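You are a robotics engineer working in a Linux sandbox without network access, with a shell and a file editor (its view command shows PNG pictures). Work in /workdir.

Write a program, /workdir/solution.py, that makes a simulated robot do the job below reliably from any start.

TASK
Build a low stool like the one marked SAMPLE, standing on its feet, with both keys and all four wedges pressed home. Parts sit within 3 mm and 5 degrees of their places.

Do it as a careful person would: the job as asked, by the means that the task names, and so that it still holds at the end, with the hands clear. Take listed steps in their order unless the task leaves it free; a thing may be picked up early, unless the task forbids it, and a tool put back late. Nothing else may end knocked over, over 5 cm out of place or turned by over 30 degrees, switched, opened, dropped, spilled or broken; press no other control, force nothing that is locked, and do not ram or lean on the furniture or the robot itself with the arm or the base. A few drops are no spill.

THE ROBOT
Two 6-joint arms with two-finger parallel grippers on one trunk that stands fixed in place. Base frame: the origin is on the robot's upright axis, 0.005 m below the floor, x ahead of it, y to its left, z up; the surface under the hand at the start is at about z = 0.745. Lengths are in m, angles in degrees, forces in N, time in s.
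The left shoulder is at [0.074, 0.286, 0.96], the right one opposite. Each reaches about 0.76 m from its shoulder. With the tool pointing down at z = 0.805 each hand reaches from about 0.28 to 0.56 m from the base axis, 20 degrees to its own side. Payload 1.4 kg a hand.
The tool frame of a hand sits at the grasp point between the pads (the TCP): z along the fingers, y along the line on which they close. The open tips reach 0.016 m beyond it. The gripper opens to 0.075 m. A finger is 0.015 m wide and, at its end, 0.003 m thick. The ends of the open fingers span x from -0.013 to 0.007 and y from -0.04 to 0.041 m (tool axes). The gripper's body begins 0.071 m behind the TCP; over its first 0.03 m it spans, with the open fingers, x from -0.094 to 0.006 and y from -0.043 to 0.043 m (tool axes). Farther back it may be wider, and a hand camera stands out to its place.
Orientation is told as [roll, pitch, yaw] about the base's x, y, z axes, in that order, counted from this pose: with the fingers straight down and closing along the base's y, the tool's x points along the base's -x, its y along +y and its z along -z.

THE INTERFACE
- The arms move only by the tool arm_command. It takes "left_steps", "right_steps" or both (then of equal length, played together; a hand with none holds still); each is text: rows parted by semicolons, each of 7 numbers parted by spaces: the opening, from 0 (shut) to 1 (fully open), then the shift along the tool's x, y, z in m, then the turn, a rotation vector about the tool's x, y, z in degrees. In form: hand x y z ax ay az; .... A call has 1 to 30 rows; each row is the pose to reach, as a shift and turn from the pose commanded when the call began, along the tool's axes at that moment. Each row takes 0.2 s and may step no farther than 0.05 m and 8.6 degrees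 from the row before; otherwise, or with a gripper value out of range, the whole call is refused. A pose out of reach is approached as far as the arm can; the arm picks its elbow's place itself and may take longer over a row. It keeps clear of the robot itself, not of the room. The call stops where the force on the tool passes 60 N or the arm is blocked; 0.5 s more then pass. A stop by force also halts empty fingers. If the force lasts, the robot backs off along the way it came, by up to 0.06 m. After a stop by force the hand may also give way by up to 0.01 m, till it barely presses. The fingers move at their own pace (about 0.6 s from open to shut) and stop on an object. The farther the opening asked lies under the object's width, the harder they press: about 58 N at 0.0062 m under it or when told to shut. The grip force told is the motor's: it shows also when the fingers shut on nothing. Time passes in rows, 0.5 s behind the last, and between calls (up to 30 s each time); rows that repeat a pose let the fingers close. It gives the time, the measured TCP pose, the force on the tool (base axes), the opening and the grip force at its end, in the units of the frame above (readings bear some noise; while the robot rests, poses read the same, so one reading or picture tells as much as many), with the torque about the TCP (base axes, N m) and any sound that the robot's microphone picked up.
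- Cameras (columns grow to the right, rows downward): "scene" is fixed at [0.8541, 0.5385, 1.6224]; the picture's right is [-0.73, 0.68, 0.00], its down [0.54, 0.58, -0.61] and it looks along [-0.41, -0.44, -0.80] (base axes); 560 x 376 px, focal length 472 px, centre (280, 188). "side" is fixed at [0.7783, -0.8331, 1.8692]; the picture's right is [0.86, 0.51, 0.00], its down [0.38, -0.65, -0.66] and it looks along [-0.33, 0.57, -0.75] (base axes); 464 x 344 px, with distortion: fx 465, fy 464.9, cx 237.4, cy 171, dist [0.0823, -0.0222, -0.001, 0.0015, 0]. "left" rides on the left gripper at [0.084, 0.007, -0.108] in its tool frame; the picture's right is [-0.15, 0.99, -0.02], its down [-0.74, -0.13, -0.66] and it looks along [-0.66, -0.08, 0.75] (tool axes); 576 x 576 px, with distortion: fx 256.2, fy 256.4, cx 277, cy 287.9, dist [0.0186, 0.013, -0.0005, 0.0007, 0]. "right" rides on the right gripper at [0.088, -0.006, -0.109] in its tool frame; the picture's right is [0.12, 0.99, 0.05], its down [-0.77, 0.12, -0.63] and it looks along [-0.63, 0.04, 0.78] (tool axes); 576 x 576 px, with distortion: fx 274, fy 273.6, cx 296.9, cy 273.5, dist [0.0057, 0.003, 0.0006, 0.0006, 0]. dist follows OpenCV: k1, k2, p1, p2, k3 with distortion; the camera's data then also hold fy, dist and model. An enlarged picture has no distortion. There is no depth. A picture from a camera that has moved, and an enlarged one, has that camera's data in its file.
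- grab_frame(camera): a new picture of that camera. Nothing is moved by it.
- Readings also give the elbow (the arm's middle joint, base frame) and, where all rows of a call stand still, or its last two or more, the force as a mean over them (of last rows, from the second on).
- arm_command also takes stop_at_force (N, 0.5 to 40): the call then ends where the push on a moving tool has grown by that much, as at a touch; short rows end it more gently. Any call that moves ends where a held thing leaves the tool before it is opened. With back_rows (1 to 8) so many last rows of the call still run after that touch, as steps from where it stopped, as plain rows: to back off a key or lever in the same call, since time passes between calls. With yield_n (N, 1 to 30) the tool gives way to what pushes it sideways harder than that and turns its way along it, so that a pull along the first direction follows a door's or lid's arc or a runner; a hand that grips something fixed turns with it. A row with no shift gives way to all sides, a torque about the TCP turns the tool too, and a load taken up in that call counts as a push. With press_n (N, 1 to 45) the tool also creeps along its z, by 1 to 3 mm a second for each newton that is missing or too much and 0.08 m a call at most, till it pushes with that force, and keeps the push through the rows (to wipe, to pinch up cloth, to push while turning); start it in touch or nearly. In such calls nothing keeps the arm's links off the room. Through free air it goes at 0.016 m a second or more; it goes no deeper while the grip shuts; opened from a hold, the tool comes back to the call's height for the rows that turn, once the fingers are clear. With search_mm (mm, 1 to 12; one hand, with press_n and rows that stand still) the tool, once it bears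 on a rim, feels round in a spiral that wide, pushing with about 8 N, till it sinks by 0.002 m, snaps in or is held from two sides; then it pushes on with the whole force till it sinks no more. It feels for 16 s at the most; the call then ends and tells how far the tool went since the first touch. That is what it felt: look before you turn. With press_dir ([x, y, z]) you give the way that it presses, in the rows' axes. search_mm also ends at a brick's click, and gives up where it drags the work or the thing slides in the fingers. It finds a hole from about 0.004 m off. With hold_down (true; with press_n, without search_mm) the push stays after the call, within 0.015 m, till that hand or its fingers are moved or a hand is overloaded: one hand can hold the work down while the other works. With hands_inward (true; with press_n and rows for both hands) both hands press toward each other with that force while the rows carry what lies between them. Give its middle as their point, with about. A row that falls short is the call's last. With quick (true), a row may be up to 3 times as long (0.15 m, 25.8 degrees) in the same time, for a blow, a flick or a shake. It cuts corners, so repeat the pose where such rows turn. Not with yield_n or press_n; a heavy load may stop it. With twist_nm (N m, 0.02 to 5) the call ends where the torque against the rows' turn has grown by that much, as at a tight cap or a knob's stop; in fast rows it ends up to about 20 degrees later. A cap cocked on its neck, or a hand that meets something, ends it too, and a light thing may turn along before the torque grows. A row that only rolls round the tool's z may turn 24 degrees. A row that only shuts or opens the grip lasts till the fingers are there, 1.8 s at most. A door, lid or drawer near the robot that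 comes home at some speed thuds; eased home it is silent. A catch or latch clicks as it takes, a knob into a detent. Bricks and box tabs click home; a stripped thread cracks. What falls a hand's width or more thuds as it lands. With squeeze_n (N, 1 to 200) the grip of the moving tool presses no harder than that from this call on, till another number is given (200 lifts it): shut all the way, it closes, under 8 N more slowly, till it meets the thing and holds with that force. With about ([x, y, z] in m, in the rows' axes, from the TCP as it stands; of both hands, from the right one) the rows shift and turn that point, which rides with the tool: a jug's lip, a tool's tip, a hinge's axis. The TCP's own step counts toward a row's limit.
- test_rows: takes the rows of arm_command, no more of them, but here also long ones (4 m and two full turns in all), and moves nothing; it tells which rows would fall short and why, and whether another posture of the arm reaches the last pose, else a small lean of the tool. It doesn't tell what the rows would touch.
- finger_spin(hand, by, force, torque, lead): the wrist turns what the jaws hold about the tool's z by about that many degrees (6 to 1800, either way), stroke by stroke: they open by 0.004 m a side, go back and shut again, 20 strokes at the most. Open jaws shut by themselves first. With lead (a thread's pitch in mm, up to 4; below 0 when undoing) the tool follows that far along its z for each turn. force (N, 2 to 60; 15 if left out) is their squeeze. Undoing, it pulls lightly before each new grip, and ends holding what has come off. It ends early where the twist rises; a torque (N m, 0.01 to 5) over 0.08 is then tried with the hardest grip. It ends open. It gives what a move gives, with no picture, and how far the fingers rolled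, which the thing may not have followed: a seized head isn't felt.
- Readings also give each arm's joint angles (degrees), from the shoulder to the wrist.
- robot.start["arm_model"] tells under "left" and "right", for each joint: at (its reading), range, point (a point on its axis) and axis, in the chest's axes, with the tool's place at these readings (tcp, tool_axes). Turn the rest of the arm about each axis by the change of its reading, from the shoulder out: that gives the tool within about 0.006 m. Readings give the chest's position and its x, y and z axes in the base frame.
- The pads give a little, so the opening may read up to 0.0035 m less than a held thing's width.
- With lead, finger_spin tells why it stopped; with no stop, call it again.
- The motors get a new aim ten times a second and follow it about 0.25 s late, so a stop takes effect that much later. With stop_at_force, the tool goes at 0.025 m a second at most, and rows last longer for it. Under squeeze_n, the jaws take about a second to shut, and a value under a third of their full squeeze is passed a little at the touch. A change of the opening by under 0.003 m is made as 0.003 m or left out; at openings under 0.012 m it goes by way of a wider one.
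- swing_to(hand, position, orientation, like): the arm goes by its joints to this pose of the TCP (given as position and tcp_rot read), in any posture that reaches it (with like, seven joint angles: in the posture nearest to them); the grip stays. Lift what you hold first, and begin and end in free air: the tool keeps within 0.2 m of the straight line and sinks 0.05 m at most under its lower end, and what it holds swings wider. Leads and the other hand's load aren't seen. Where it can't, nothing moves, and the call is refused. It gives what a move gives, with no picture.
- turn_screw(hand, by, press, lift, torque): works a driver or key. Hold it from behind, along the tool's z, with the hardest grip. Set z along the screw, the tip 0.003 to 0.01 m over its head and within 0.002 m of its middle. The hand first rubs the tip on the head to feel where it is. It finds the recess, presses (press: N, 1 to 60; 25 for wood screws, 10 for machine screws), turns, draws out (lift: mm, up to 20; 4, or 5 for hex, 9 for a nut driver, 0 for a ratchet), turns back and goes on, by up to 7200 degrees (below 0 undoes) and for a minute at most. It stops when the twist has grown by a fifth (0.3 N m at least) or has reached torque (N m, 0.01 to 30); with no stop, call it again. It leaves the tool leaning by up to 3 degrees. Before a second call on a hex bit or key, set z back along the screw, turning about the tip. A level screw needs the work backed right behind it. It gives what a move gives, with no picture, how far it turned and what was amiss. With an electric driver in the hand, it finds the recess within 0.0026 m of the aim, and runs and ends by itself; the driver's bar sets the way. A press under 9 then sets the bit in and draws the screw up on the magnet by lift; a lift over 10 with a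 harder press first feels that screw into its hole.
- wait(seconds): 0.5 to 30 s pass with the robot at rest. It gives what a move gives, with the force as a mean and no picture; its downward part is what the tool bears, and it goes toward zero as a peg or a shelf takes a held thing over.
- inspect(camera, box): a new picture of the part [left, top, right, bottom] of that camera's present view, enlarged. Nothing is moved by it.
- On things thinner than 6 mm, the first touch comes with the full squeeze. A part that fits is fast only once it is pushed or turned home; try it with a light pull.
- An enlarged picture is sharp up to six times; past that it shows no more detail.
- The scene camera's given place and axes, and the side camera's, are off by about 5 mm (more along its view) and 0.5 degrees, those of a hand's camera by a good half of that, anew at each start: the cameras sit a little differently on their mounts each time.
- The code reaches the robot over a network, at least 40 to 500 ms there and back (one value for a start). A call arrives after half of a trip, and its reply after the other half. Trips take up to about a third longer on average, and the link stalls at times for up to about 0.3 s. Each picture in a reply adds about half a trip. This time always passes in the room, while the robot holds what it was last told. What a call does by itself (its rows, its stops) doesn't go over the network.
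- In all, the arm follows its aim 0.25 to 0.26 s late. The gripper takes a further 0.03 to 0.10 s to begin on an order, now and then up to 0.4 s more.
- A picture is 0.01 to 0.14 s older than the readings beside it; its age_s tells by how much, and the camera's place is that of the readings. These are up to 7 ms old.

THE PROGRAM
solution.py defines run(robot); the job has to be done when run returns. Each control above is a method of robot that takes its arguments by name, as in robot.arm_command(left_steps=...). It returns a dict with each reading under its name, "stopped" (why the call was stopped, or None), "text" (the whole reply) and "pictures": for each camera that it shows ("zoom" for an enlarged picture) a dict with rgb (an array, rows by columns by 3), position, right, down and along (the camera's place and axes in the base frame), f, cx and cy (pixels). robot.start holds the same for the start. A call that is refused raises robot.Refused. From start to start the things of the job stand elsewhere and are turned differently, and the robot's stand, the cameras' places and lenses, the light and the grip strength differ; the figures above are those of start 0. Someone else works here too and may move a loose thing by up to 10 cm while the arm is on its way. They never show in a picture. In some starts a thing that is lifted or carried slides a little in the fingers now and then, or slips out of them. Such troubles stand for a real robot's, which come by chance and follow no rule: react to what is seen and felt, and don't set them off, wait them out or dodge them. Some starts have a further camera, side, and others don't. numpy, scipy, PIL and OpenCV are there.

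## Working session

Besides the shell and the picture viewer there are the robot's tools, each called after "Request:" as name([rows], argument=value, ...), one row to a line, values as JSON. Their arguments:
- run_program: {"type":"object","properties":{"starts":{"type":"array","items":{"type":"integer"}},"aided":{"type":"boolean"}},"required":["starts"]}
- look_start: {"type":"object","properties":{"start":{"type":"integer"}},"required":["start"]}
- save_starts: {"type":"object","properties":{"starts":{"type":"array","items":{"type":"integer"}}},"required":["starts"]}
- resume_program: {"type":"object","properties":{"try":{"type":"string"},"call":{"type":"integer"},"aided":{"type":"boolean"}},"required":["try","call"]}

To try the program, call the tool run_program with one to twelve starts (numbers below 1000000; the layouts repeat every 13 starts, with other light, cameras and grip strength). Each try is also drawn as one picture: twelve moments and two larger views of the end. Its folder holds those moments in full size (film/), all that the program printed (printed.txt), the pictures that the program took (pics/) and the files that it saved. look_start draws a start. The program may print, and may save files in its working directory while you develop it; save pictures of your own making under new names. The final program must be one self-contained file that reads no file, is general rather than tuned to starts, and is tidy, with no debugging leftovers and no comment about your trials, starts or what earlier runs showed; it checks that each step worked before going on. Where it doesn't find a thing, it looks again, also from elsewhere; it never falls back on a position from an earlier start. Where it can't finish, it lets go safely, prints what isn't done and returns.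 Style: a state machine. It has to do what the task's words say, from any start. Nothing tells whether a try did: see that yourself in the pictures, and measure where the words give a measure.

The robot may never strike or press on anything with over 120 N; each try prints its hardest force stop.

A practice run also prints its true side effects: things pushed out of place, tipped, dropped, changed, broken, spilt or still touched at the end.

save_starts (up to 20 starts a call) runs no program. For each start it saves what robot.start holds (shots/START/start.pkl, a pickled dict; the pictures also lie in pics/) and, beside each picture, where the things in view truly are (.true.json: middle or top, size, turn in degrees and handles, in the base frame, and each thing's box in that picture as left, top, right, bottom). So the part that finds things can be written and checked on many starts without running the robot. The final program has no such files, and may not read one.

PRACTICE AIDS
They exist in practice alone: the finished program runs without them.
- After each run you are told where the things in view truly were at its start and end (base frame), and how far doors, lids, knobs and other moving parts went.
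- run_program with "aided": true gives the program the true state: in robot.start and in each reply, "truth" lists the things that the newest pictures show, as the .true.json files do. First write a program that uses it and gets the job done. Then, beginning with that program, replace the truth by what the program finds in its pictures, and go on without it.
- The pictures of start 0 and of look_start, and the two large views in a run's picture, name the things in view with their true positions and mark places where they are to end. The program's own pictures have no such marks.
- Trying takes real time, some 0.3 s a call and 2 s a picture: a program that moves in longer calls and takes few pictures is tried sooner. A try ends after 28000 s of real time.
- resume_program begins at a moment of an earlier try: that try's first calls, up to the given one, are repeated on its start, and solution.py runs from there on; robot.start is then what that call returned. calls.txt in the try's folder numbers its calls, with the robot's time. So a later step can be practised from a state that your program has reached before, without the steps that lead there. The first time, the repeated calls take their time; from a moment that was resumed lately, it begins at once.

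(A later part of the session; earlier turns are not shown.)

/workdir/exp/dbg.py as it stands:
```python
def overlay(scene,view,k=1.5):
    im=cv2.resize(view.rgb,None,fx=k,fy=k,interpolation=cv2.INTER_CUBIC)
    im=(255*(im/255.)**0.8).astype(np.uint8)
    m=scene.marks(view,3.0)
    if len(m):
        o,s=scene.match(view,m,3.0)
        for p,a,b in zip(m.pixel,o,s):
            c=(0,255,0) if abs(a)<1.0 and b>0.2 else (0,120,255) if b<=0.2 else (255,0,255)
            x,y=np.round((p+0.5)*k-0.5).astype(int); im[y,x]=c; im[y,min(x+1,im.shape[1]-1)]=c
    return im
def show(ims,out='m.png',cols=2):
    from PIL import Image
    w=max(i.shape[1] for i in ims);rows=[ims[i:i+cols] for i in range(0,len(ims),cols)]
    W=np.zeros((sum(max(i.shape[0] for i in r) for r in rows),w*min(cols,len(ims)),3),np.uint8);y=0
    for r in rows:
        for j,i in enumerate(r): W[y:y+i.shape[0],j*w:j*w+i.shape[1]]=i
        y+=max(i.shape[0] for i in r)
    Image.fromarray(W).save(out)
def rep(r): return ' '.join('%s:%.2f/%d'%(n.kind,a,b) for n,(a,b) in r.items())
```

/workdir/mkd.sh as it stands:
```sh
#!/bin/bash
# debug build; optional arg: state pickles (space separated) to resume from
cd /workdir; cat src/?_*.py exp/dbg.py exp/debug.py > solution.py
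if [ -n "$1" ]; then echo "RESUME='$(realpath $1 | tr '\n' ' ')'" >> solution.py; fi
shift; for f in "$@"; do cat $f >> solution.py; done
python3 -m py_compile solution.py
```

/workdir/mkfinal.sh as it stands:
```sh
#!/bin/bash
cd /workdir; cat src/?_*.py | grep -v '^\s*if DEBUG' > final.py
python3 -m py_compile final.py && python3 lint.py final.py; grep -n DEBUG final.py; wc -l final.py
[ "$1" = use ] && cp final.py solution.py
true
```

```bash
cd /workdir && sed -n 1,420p final.py
```

```text
"""Build a knock-down stool like the sample, with two soft arms and plain cameras.

A model of the scene holds the poses of all parts, of both tools and of the cameras, with their uncertainty. Each
picture corrects it by matching the model's edges, so the hands are steered by what is seen, not by their readings.

The state machine (Job) works in this order:
  1. find all parts, choose a site that both arms reach, clear it and set the two feet on it;
  2. stand the first end in its foot and hold it, while the other hand threads the stretcher into it;
  3. stand the second end in its foot, slide it over the stretcher and push the frame shut;
  4. start both keys in the stretcher's slots and press them home;
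  5. lay both boards over the ends' tenons;
  6. start the four wedges and press them till they snap;
  7. inspect the stool, put the hands away and report.
Every step is checked by a look or by touch. After a setback the hands are freed, lost parts are searched for, and
the work goes on from what is found.
"""

import collections
import contextlib
import copy
import functools
import itertools
import math

import cv2
import numpy as np
from scipy.spatial import ConvexHull
from scipy.spatial.transform import Rotation

# ----------------------------------------------------------------------------
# Poses (4 x 4 matrices)
# ----------------------------------------------------------------------------

HANDS = ("left", "right")
X, Y, Z = np.eye(3)
DOWN = np.diag([-1.0, 1.0, -1.0])


def rot(axis, degrees):
    return Rotation.from_rotvec(np.radians(degrees) * np.asarray(axis, float)).as_matrix()


def pose(p=(0, 0, 0), R=None):
    T = np.eye(4)
    T[:3, 3] = p
    if R is not None:
        T[:3, :3] = R
    return T


WORLD = np.eye(4)
HALF_TURN = pose(R=rot(Z, 180))


def flat_pose(x, y, z, yaw):
    return pose((x, y, z), rot(Z, yaw))


def inv(T):
    return pose(-T[:3, :3].T @ T[:3, 3], T[:3, :3].T)


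def apply(T, points):
    return np.asarray(points, float) @ T[:3, :3].T + T[:3, 3]


def shifted(T, shift):
    return pose(T[:3, 3] + shift, T[:3, :3])


def lifted(T, height):
    """A pose, or a stack of them, raised by a height."""
    return pose(height * Z) @ T


def rotvec(R):
    return Rotation.from_matrix(R[:3, :3]).as_rotvec()


def turned(vector):
    return Rotation.from_rotvec(vector).as_matrix()


def angle_between(A, B):
    cosine = (np.trace(A[:3, :3].T @ B[:3, :3]) - 1) / 2
    return math.degrees(math.acos(min(1.0, max(-1.0, cosine))))


def distance(A, B):
    return float(np.linalg.norm(A[:3, 3] - B[:3, 3]))


def is_near(A, B, metres, degrees):
    return distance(A, B) < metres and angle_between(A, B) < degrees


def yaw_of(T):
    return math.degrees(math.atan2(T[1, 0] - T[0, 1], T[0, 0] + T[1, 1]))


def tilt_of(T):
    return math.degrees(math.acos(min(1.0, max(-1.0, T[2, 2]))))


def wrap(degrees, period=360.0):
    return (degrees + period / 2) % period - period / 2


def unit(v):
    return np.asarray(v, float) / max(np.linalg.norm(v), 1e-12)


def blend(A, B, t):
    R = A[:3, :3] @ turned(t * rotvec(A[:3, :3].T @ B[:3, :3]))
    return pose((1 - t) * A[:3, 3] + t * B[:3, 3], R)


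# ----------------------------------------------------------------------------
# Solids made of convex pieces
# ----------------------------------------------------------------------------


def box(x0, x1, y0, y1, z0, z1):
    return np.array(list(itertools.product((x0, x1), (y0, y1), (z0, z1))), float)


def loft(*levels):
    """A convex piece through rectangles, each given as (x0, x1, y0, y1, z)."""
    return np.array([(x, y, z) for x0, x1, y0, y1, z in levels for x in (x0, x1) for y in (y0, y1)], float)


def mirrored(pieces, axis):
    return pieces + [piece * (1 - 2 * axis) for piece in pieces]


class Shape:
    """A solid given in millimetres, kept in metres, with its planes and its creases."""

    def __init__(self, pieces, spacing=0.005, creases=True):
        self.pieces = [np.asarray(piece, float) / 1000 for piece in pieces]
        self.corners = corners = np.vstack(self.pieces)
        self.low, self.high = corners.min(0), corners.max(0)
        self.middle = (self.low + self.high) / 2
        self.radius = float(np.linalg.norm(corners - self.middle, axis=1).max())
        faces = [self._faces(piece) for piece in self.pieces]
        most = max(len(planes) for planes in faces)
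        self.planes = np.array([np.vstack([planes] + [planes[-1:]] * (most - len(planes))) for planes in faces])
        borders = [border for piece, planes in zip(self.pieces, faces) for border in self._borders(piece, planes)]
        self.edges = np.array(self._creases(borders) if creases else [border[:2] for border in borders])
        points = [np.linspace(a, b, int(np.linalg.norm(b - a) / spacing) + 2) for a, b in self.edges]
        self.points = np.unique(np.vstack(points).round(4), axis=0)

    @staticmethod
    def _faces(piece):
        equations = ConvexHull(piece).equations
        return equations[np.unique(equations.round(6) + 0.0, axis=0, return_index=True)[1]]

    def gap(self, points):
        """Roughly how far points lie outside the solid; negative inside."""
        return (np.tensordot(points, self.planes[..., :3], (-1, -1)) + self.planes[..., 3]).max(-1).min(-1)

    @staticmethod
    def _borders(piece, planes):
        """The edges of a convex piece, each with the normal of one face beside it."""
        on = np.abs(piece @ planes[:, :3].T + planes[:, 3]) < 1e-7
        for i, j in itertools.combinations(range(len(piece)), 2):
            if np.linalg.norm(piece[j] - piece[i]) >= 0.002 and np.sum(on[i] & on[j]) >= 2:
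                yield piece[i], piece[j], planes[on[i] & on[j]][0, :3]

    def _creases(self, borders):
        """Those stretches of the pieces' edges where the whole solid's surface bends."""
        creases, taken = [], np.zeros((0, 3))
        ring = np.radians(np.arange(0, 360, 10) + 3.0)
        for start, end, u in borders:
            along = end - start
            length = np.linalg.norm(along)
            count = int(length / 0.001) + 1
            points = start + np.outer((np.arange(count) + 0.5) / count, along)
            probes = 1e-4 * (np.outer(np.cos(ring), u) + np.outer(np.sin(ring), np.cross(along / length, u)))
            solid = np.sum(self.gap(points[:, None] + probes) < 0, axis=1)
            keep = (solid != len(ring) // 2) & (solid < len(ring))
            if len(taken):
                keep &= np.linalg.norm(points[:, None] - taken, axis=2).min(1) > 0.00052
            for a, b in np.flatnonzero(np.diff(np.r_[0, keep, 0])).reshape(-1, 2):
                if (b - a) * length / count >= 0.002:
                    creases.append((start + along * a / count, start + along * b / count))
                    taken = np.vstack([taken, points[a:b]])
        return creases

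    def cast(self, origin, rays):
        """For rays from one origin: the multiple of each that meets the solid, and the normal there."""
        slope = np.tensordot(rays, self.planes[..., :3], (-1, -1))
        slope[np.abs(slope) < 1e-12] = 1e-12
        t = -(self.planes[..., :3] @ origin + self.planes[..., 3]) / slope
        entries = np.where(slope < 0, t, -np.inf)
        enter, leave = entries.max(-1), np.where(slope > 0, t, np.inf).min(-1)
        enter[(enter >= leave) | (enter <= 0)] = np.inf
        rows, piece = np.arange(len(rays)), enter.argmin(1)
        return enter[rows, piece], self.planes[piece, entries[rows, piece].argmax(-1), :3]


Solid = collections.namedtuple("Solid", "shape size T")


def least_gaps(points, poses, shape, size, limit):
    """For each pose, how near the points come to a shape when that pose carries them into its frame."""
    moved = (points @ poses[:, :3, :3].transpose(0, 2, 1) + poses[:, None, :3, 3]) / size
    rough = np.maximum(shape.low - moved, moved - shape.high).max(-1)
    which, point = np.nonzero(rough * size < limit)
    result = np.full(len(poses), limit)
    if len(which):
        np.minimum.at(result, which, size * np.maximum(shape.gap(moved[which, point]), rough[which, point]))
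    return result


def clearances(mover, obstacles, limit):
    """For a solid with a stack of poses, the gap to the nearest obstacle at each pose, up to a limit."""
    shape, size, poses = mover
    result = np.full(len(poses), float(limit))
    centres = poses[:, :3, :3] @ (shape.middle * size) + poses[:, :3, 3]
    for other, other_size, T in obstacles:
        local = (centres - T[:3, 3]) @ T[:3, :3]
        outside = np.maximum(np.maximum(other.low * other_size - local, local - other.high * other_size), 0)
        near = np.flatnonzero(np.sum(outside ** 2, axis=1) < (shape.radius * size + limit) ** 2)
        if len(near):
            relative = inv(T) @ poses[near]
            result[near] = np.minimum.reduce([
                result[near],
                least_gaps(shape.points * size, relative, other, other_size, limit),
                least_gaps(other.points * other_size, np.linalg.inv(relative), shape, size, limit)])
    return result


def heights(mover):
    """The lowest point of a solid at each of its poses."""
    shape, size, poses = mover
    return (poses[:, 2, :3] @ shape.corners.T * size).min(1) + poses[:, 2, 3]


# ----------------------------------------------------------------------------
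# The stool's parts, the racks and the robot, in millimetres at scale 1.
# In the stool's frame x runs along the stretcher, y across and z up from the bench.
# ----------------------------------------------------------------------------


def make_part_shapes():
    def prong(side):
        levels = ((10, 0.4, 15, 114), (10, 2.4, 15, 127.2), (8, 2.83, 13, 130))
        return loft(*[(-x, x, 34 + side * inner, 34 + side * outer, z) for x, inner, outer, z in levels])

    toe = np.vstack([box(-21, 21, 35.4, 66, 0, 24), box(-21, 21, 82, 82, 0, 12)[:4], [(21, 82, 0), (21, 82, 12)]])
    nose = np.vstack([box(119, 137, -12, 12, 7, 37), [(141, y, z) for y in (-9.2, 9.2) for z in (9.8, 34.2)]])
    stub = loft((-8, 8, -33, 33, -18), (-10, 10, -35, 35, -15), (-10, 10, -35, 35, 0))
    pieces = {
        "foot": mirrored([np.unique(toe, axis=0)], Y) + mirrored([box(10.4, 21, -35.4, 35.4, 0, 24)], X)
        + [box(-10.4, 10.4, -35.4, 35.4, 0, 5)],
        "end": mirrored([box(-10, 10, 12.4, 63, 0, 110), box(-10, 10, 19, 49, 110, 114), prong(1), prong(-1)], Y)
        + [box(-10, 10, -12.4, 12.4, 0, 38.6), box(-10, 10, -12.4, 12.4, 69.4, 110), stub],
        "stretcher": [box(-85, 85, -12, 12, 0, 44)]
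        + mirrored([box(85, 103, -12, 12, 7, 37), nose] + mirrored([box(103, 119, 5.4, 12, 7, 37)], Y), X),
        "board": [box(-84.6, 84.6, -28, 28, 0, 18)]
        + mirrored([box(105.4, 140, -28, 28, 0, 18)] + mirrored([box(84.6, 105.4, 15.4, 28, 0, 18)], Y), X),
        "key": [loft((-4.75, 4.75, -5, 5, 0), (-8.75, 8.75, -5, 5, 64))],
        "wedge": [loft((-9.5, 9.5, -0.65, 0.65, 0), (-9.5, 9.5, -3.63, 3.63, 36))],
        "end rack": [box(-65, 65, -52, 52, 0, 22)],
        "key rack": [box(-95, 95, -47.5, 47.5, 0, 22)],
        "racked ends": mirrored([box(30, 50, -63, 63, 0, 140)], X),
    }
    trestle = [np.vstack(mirrored([toe], Y)) + (95, 0, 0), box(85, 105, -63, 63, 24, 134),
               box(105, 141, -12, 12, 63, 93), loft((105, 114.5, -5, 5, 57), (105, 122.5, -5, 5, 121))]
    wedged = [box(85, 105, 19, 49, 152, 154), box(85.5, 104.5, 31, 37, 154, 172)]
    seat = [box(-140, 140, 6, 62, 134, 152)] + mirrored(wedged, X)
    pieces["sample"] = mirrored(trestle, X) + mirrored(seat, Y) + [box(-85, 85, -12, 12, 56, 100)]
    return {kind: Shape(solid) for kind, solid in pieces.items()}


SHAPES = make_part_shapes()
PINS = ("key", "wedge")  # the parts of dark wood
# The ways in which a part may rest: upright first, then each a quarter turn farther from it.
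RESTS = {"foot": [np.eye(3), rot(Y, 90), rot(Y, 180)], "end": [np.eye(3), rot(Y, 90), rot(X, 90) @ rot(Y, 90)],
         "board": [np.eye(3), rot(X, 90)], "stretcher": [np.eye(3), rot(X, 90)],
         "key": [np.eye(3), rot(X, 90), rot(Y, 86.4)], "wedge": [np.eye(3), rot(X, 85.3)]}


def rest_of(kind, T):
    """Which of its rests a part at a pose is nearest to."""
    return int(np.argmax([R[2] @ T[2, :3] for R in RESTS[kind]]))


def is_overturned(kind, T):
    """Whether a part lies on a face from which no hand can bring it upright in one go."""
    return kind not in PINS and rest_of(kind, T) > (kind == "end")


def resting(kind, T):
    """The turn of the rest that a part at a pose is nearest to, either way round."""
    return max((R @ rot(Z, yaw) for R in RESTS[kind] for yaw in (0, 180)), key=lambda R: R[2] @ T[2, :3])


def settled(kind, scale, T):
    """The pose on the plane z = 0 into which a part drops about its lowest corner."""
    corners, rest = SHAPES[kind].corners * scale, resting(kind, T)
    R, pivot = rot(Z, yaw_of(T[:3, :3] @ rest.T)) @ rest, corners[(corners @ T[2, :3]).argmin()]
    return pose((*(apply(T, pivot) - R @ pivot)[:2], -(corners @ R[2]).min()), R)


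def lying_pose(shape, scale, rest):
    """The pose of a shape that rests in some way on the plane z = 0, its middle over the origin."""
    corners = shape.corners @ rest.T * scale
    low, high = corners.min(0), corners.max(0)
    return pose(-np.r_[(low + high)[:2] / 2, low[2]], rest)


def half_turn(kind, scale, axis):
    """Half a turn of a part about its middle."""
    middle = SHAPES[kind].middle * scale
    return pose(middle, rot(axis, 180)) @ pose(-middle)


def plainest(kind, scale, T):
    """Of the poses in which a part looks the same, the one nearest to a listed rest."""
    twins = [T] + [T @ half_turn(kind, scale, axis) for axis in ((X, Y, Z) if kind in ("board", "stretcher") else (Z,))]
    return max(twins, key=lambda twin: max(R[2] @ twin[2, :3] for R in RESTS[kind]))


def drum(x, radius, z0, z1):
    ring = np.radians(np.arange(22.5, 360, 45))
    return np.array([(x + radius * math.cos(a), radius * math.sin(a), z) for a in ring for z in (z0, z1)])


def finger_shape(side):
    """One finger in tool axes, with its pad at y = 0."""
    levels = [(-4, 0, 2.2, 16), (-25, 0, 6.5, -9), (-44, 0.7, 14, -27), (-64, 1.3, 19.5, -40),
              (-95, 2, 25, -52), (-95, 2, 25, -70)]
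    rings = [(back, 7, side * inner, side * outer, z) for back, inner, outer, z in levels]
    return Shape([loft(a, b) for a, b in zip(rings, rings[1:])], 0.005, creases=False)


def palm_shape(mount):
    """The gripper's body with its camera on a stalk, in tool axes."""
    lens = apply(pose(mount[:3, 3] * 1000, mount[:3, :3]), box(-11, 11, -11, 11, -21, 4))
    _, y, z = lens.mean(0)
    stalk = box(-16, lens[:, 0].mean() - 8, min(y, 0) - 5, max(y, 0) + 5, z - 7, z + 3)
    return Shape([box(-95, 7, -43, 43, -88, -61), box(-94, -70, -18, 18, -107, -88), drum(-44, 32, -198, -88),
                  lens, stalk], 0.01, creases=False)


def link_shapes():
    """Upper arm, forearm and wrist, each in the frame of the joint that drives it."""
    return [Shape(pieces, 0.02, creases=False) for pieces in (
        [box(-40, 40, -45, 45, -40, 300)],
        [box(-92, 36, -42, 42, -38, 70), box(-92, -28, -36, 36, 70, 278)],
        [box(-34, 34, -36, 36, -32, 45), box(-98, -30, -32, 32, 20, 110)])]


def trunk_shape():
    return Shape([box(-110, 160, -450, 450, 815, 900), box(-80, 80, -80, 80, 0, 815), box(-90, 20, -50, 50, 900, 1500)]
                 + mirrored([box(10, 110, 250, 350, 900, 1000)], Y), 0.03, creases=False)


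# ----------------------------------------------------------------------------
# Pictures and the scene estimate
# ----------------------------------------------------------------------------


def camera_pose(data):
    u, _, vt = np.linalg.svd(np.column_stack([data["right"], data["down"], data["along"]]))
    return pose(data["position"], u @ vt)


def lookup(image, points):
    """Bilinear values of an image at an array of (column, row) points."""
    grid = points.reshape(len(points), -1, 2).astype(np.float32)
    values = [cv2.remap(image, part, None, cv2.INTER_LINEAR, borderMode=cv2.BORDER_REPLICATE)
              for part in np.array_split(grid, len(grid) // 30000 + 1)]
    return np.concatenate(values).reshape(points.shape[:-1] + image.shape[2:])


class View:
    """A picture without distortion, tied to the node of its camera."""

    def __init__(self, data, camera):
        self.camera = camera
        self.focal = np.array([data["f"], data.get("fy", data["f"])], float)
        self.centre = np.array([data["cx"], data["cy"]], float) - 0.5
        rgb = np.ascontiguousarray(data["rgb"])
        shown = np.full(rgb.shape[:2], 255, np.uint8)
        if data.get("dist") is not None:
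            K = np.array([[self.focal[0], 0, self.centre[0]], [0, self.focal[1], self.centre[1]], [0, 0, 1]])
            rgb, shown = (cv2.undistort(image, K, np.asarray(data["dist"], float)) for image in (rgb, shown))
        self.border = cv2.distanceTransform(np.pad(shown[1:-1, 1:-1] // 255, 1), cv2.DIST_C, 3)
        self.rgb = rgb
        self.size = np.array(rgb.shape[1::-1])
        red, green, blue = np.moveaxis(rgb.astype(np.float32), 2, 0)
        self.colour = np.dstack([(red + green + blue) / 3, 1.5 * (red - green), 0.7 * (green - blue)])
        # High on wood and low on the bench, whatever the exposure and the colour cast.
        self.wood = 3.0 * np.log((red + 25) / (green + 25)) + 0.6 * np.log(red + 25)
        self._slopes = {}

    def frozen(self):
        """The same picture, its camera staying where it is now."""
        view = copy.copy(self)
        view.camera, view._slopes = Node(self.camera.kind, None, self.camera.world()), {}
        return view

    def project(self, points):
        """Pixels of points given in the camera's own axes."""
        return self.centre + self.focal * points[..., :2] / np.maximum(points[..., 2:], 1e-3)

    def rays(self, pixels):
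        return np.concatenate([(pixels - self.centre) / self.focal, np.ones(pixels.shape[:-1] + (1,))], -1)

    def inside(self, pixels, margin=0.0):
        column, row = np.moveaxis(np.clip(pixels, 0, self.size - 1).astype(int), -1, 0)
        return self.border[row, column] > margin

    def slopes(self, blur):
        """Steps of woodiness and of brightness along columns and rows, at a blur in pixels."""
        if blur not in self._slopes:
            layers = cv2.GaussianBlur(np.dstack([self.wood, np.log(self.colour[..., 0] + 25)]), (0, 0), blur)
```

```bash
cd /workdir && rm -rf src_v8 && cp -r src src_v8 && ./mkd.sh "" && tail -3 solution.py
```

```text
    except Exception as e:
        import traceback; print(traceback.format_exc())
        print('!! CRASH [%d]'%robot.n,repr(e),[f.name for f in traceback.extract_tb(e.__traceback__)][2:])
```

Request:
run_program(starts=[59,60], aided=true)

```text
start 59: the program ran to its end; ended at 1205 s after 768 calls; force stops 0; side effects: none; picture: runs/069_start59/film.png
truly, at the start (base frame, m): stool stretcher middle [0.419, -0.132, 0.768], turned -80.0 degrees; stool end middle [0.663, -0.306, 0.824], turned -75.0 degrees; stool foot middle [0.592, -0.036, 0.758], turned 42.0 degrees; seat board middle [0.455, 0.182, 0.755], turned 19.0 degrees; tusk key middle [0.544, -0.368, 0.782], turned -75.0 degrees; stool end middle [0.683, -0.382, 0.824], turned -75.0 degrees; stool foot middle [0.325, 0.428, 0.758], turned -53.0 degrees; seat board middle [0.477, 0.288, 0.755], turned 26.0 degrees; tusk key middle [0.56, -0.425, 0.782], turned -75.0 degrees; tenon wedge middle [0.48, -0.336, 0.772], turned -75.0 degrees; tenon wedge middle [0.492, -0.382, 0.772], turned -75.0 degrees;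 tenon wedge middle [0.504, -0.429, 0.772], turned -75.0 degrees; tenon wedge middle [0.516, -0.475, 0.772], turned -75.0 degrees
truly, at the end (base frame, m): stool stretcher middle [0.458, -0.091, 0.823], turned -71.0 degrees; stool end middle [0.428, -0.002, 0.826], turned -71.0 degrees; stool foot middle [0.488, -0.18, 0.758], turned 109.0 degrees; seat board middle [0.426, -0.102, 0.888], turned -71.0 degrees; tusk key middle [0.422, 0.014, 0.837], turned 108.0 degrees; stool end middle [0.488, -0.18, 0.826], turned -71.0 degrees; stool foot middle [0.428, -0.001, 0.758], turned -71.0 degrees; seat board middle [0.49, -0.08, 0.888], turned -71.0 degrees; tusk key middle [0.494, -0.196, 0.836], turned -71.0 degrees; tenon wedge middle [0.396, -0.013, 0.901], turned -72.0 degrees; tenon wedge middle [0.459, 0.009, 0.901], turned -70.0 degrees; tenon wedge middle [0.456, -0.191, 0.901], turned -72.0 degrees; tenon wedge middle [0.52, -0.169, 0.901], turned -71.0 degrees
Done: the stool is built.

start 60: the program ran to its end; ended at 1113 s after 822 calls; force stops 0; side effects: none; picture: runs/069_start60/film.png
truly, at the start (base frame, m): stool stretcher middle [0.503, 0.099, 0.756], turned 1.0 degrees; stool end middle [0.613, -0.252, 0.808], turned -86.0 degrees; stool foot middle [0.543, -0.023, 0.747], turned -147.0 degrees; seat board middle [0.621, 0.527, 0.744], turned -153.0 degrees; tusk key middle [0.484, -0.29, 0.769], turned -86.0 degrees; stool end middle [0.618, -0.327, 0.808], turned -86.0 degrees; stool foot middle [0.437, 0.168, 0.747], turned 99.0 degrees; seat board middle [0.496, 0.314, 0.744], turned -145.0 degrees; tusk key middle [0.488, -0.346, 0.769], turned -86.0 degrees; tenon wedge middle [0.429, -0.25,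 0.76], turned -86.0 degrees; tenon wedge middle [0.432, -0.295, 0.76], turned -86.0 degrees; tenon wedge middle [0.435, -0.339, 0.76], turned -86.0 degrees; tenon wedge middle [0.439, -0.384, 0.76], turned -86.0 degrees
truly, at the end (base frame, m): stool stretcher middle [0.443, -0.026, 0.808], turned 91.0 degrees; stool end middle [0.441, 0.062, 0.81], turned -90.0 degrees; stool foot middle [0.442, 0.063, 0.747], turned -90.0 degrees; seat board middle [0.475, -0.026, 0.869], turned 91.0 degrees; tusk key middle [0.441, 0.078, 0.819], turned 91.0 degrees; stool end middle [0.445, -0.115, 0.81], turned -90.0 degrees; stool foot middle [0.444, -0.115, 0.747], turned 90.0 degrees; seat board middle [0.411, -0.027, 0.869], turned 91.0 degrees; tusk key middle [0.445, -0.131, 0.82], turned 91.0 degrees; tenon wedge middle [0.409, 0.062, 0.881], turned -90.0 degrees; tenon wedge middle [0.473, 0.063, 0.881], turned -89.0 degrees; tenon wedge middle [0.413, -0.115, 0.881], turned -90.0 degrees; tenon wedge middle [0.477, -0.115, 0.881], turned -90.0 degrees
Done: the stool is built.
```

```bash
cd /workdir && ./mkd.sh "runs/046_start8/state_214.pkl" exp/stopframe.py && tail -12 solution.py
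```

```text
            job,state=load(min(RESUME.split(),key=miss),robot); job.run(state)
        else: _run(robot)
    except Exception as e:
        import traceback; print(traceback.format_exc())
        print('!! CRASH [%d]'%robot.n,repr(e),[f.name for f in traceback.extract_tb(e.__traceback__)][2:])
RESUME='/workdir/runs/046_start8/state_214.pkl '


_close=Job.close_frame
def close_frame(self):
    print('!! reached close_frame [%d]'%self.rig.robot.n); return None
Job.close_frame=close_frame
```

Request:
resume_program(try="046_start8", call=214, aided=true)

```text
start 8: the program ran to its end; ended at 646 s after 165 calls; force stops 0; side effects: st end0 is still touched; st end1 is still touched; picture: runs/070_start8/film.png
truly, at the start (base frame, m): stool stretcher middle [0.503, 0.099, 0.756], turned 1.0 degrees; stool end middle [0.613, -0.252, 0.808], turned -86.0 degrees; stool foot middle [0.543, -0.023, 0.747], turned -147.0 degrees; seat board middle [0.621, 0.526, 0.744], turned -153.0 degrees; tusk key middle [0.484, -0.29, 0.769], turned -86.0 degrees; stool end middle [0.618, -0.327, 0.808], turned -86.0 degrees; stool foot middle [0.437, 0.168, 0.747], turned 99.0 degrees; seat board middle [0.496, 0.314, 0.744], turned -145.0 degrees; tusk key middle [0.487, -0.346, 0.769], turned -86.0 degrees; tenon wedge middle [0.429, -0.25, 0.76], turned -86.0 degrees; tenon wedge middle [0.432, -0.295, 0.76], turned -86.0 degrees; tenon wedge middle [0.435, -0.339, 0.76], turned -86.0 degrees; tenon wedge middle [0.439, -0.384, 0.76], turned -86.0 degrees
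truly, at the end (base frame, m): stool stretcher middle [0.441, 0.027, 0.81], turned 91.0 degrees; stool end middle [0.441, 0.13, 0.813], turned -90.0 degrees; stool foot middle [0.44, 0.129, 0.747], turned -90.0 degrees; seat board middle [0.621, 0.526, 0.744], turned -153.0 degrees; tusk key middle [0.484, -0.29, 0.769], turned -86.0 degrees; stool end middle [0.443, -0.104, 0.811], turned -90.0 degrees; stool foot middle [0.442, -0.105, 0.747], turned 90.0 degrees; seat board middle [0.496, 0.314, 0.744], turned -145.0 degrees; tusk key middle [0.487, -0.346, 0.769], turned -86.0 degrees; tenon wedge middle [0.429, -0.25, 0.76], turned -86.0 degrees; tenon wedge middle [0.432, -0.295, 0.76], turned -86.0 degrees; tenon wedge middle [0.435, -0.339, 0.76], turned -86.0 degrees; tenon wedge middle [0.439, -0.384, 0.76], turned -86.0 degrees
!! found end moved 119 turned 95 up [  -0. -100.   -0.] low -0 [219]
!! [243] the end isn't where it should be ['tip_part', 'move', 'watch'] []
!! lost end [247]
!! found end moved 14 turned 8 up [-100.   -0.    0.] low -0 [254]
!! reached close_frame [379]
```

```bash
cd /workdir && ./mkfinal.sh use && grep -c "" solution.py && grep -n "truth\|open(\|pickle" solution.py
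```

```text
3223 final.py
3223
2527:        if self.threaded and self.frame_is_open():
2953:    def frame_is_open(self):
```

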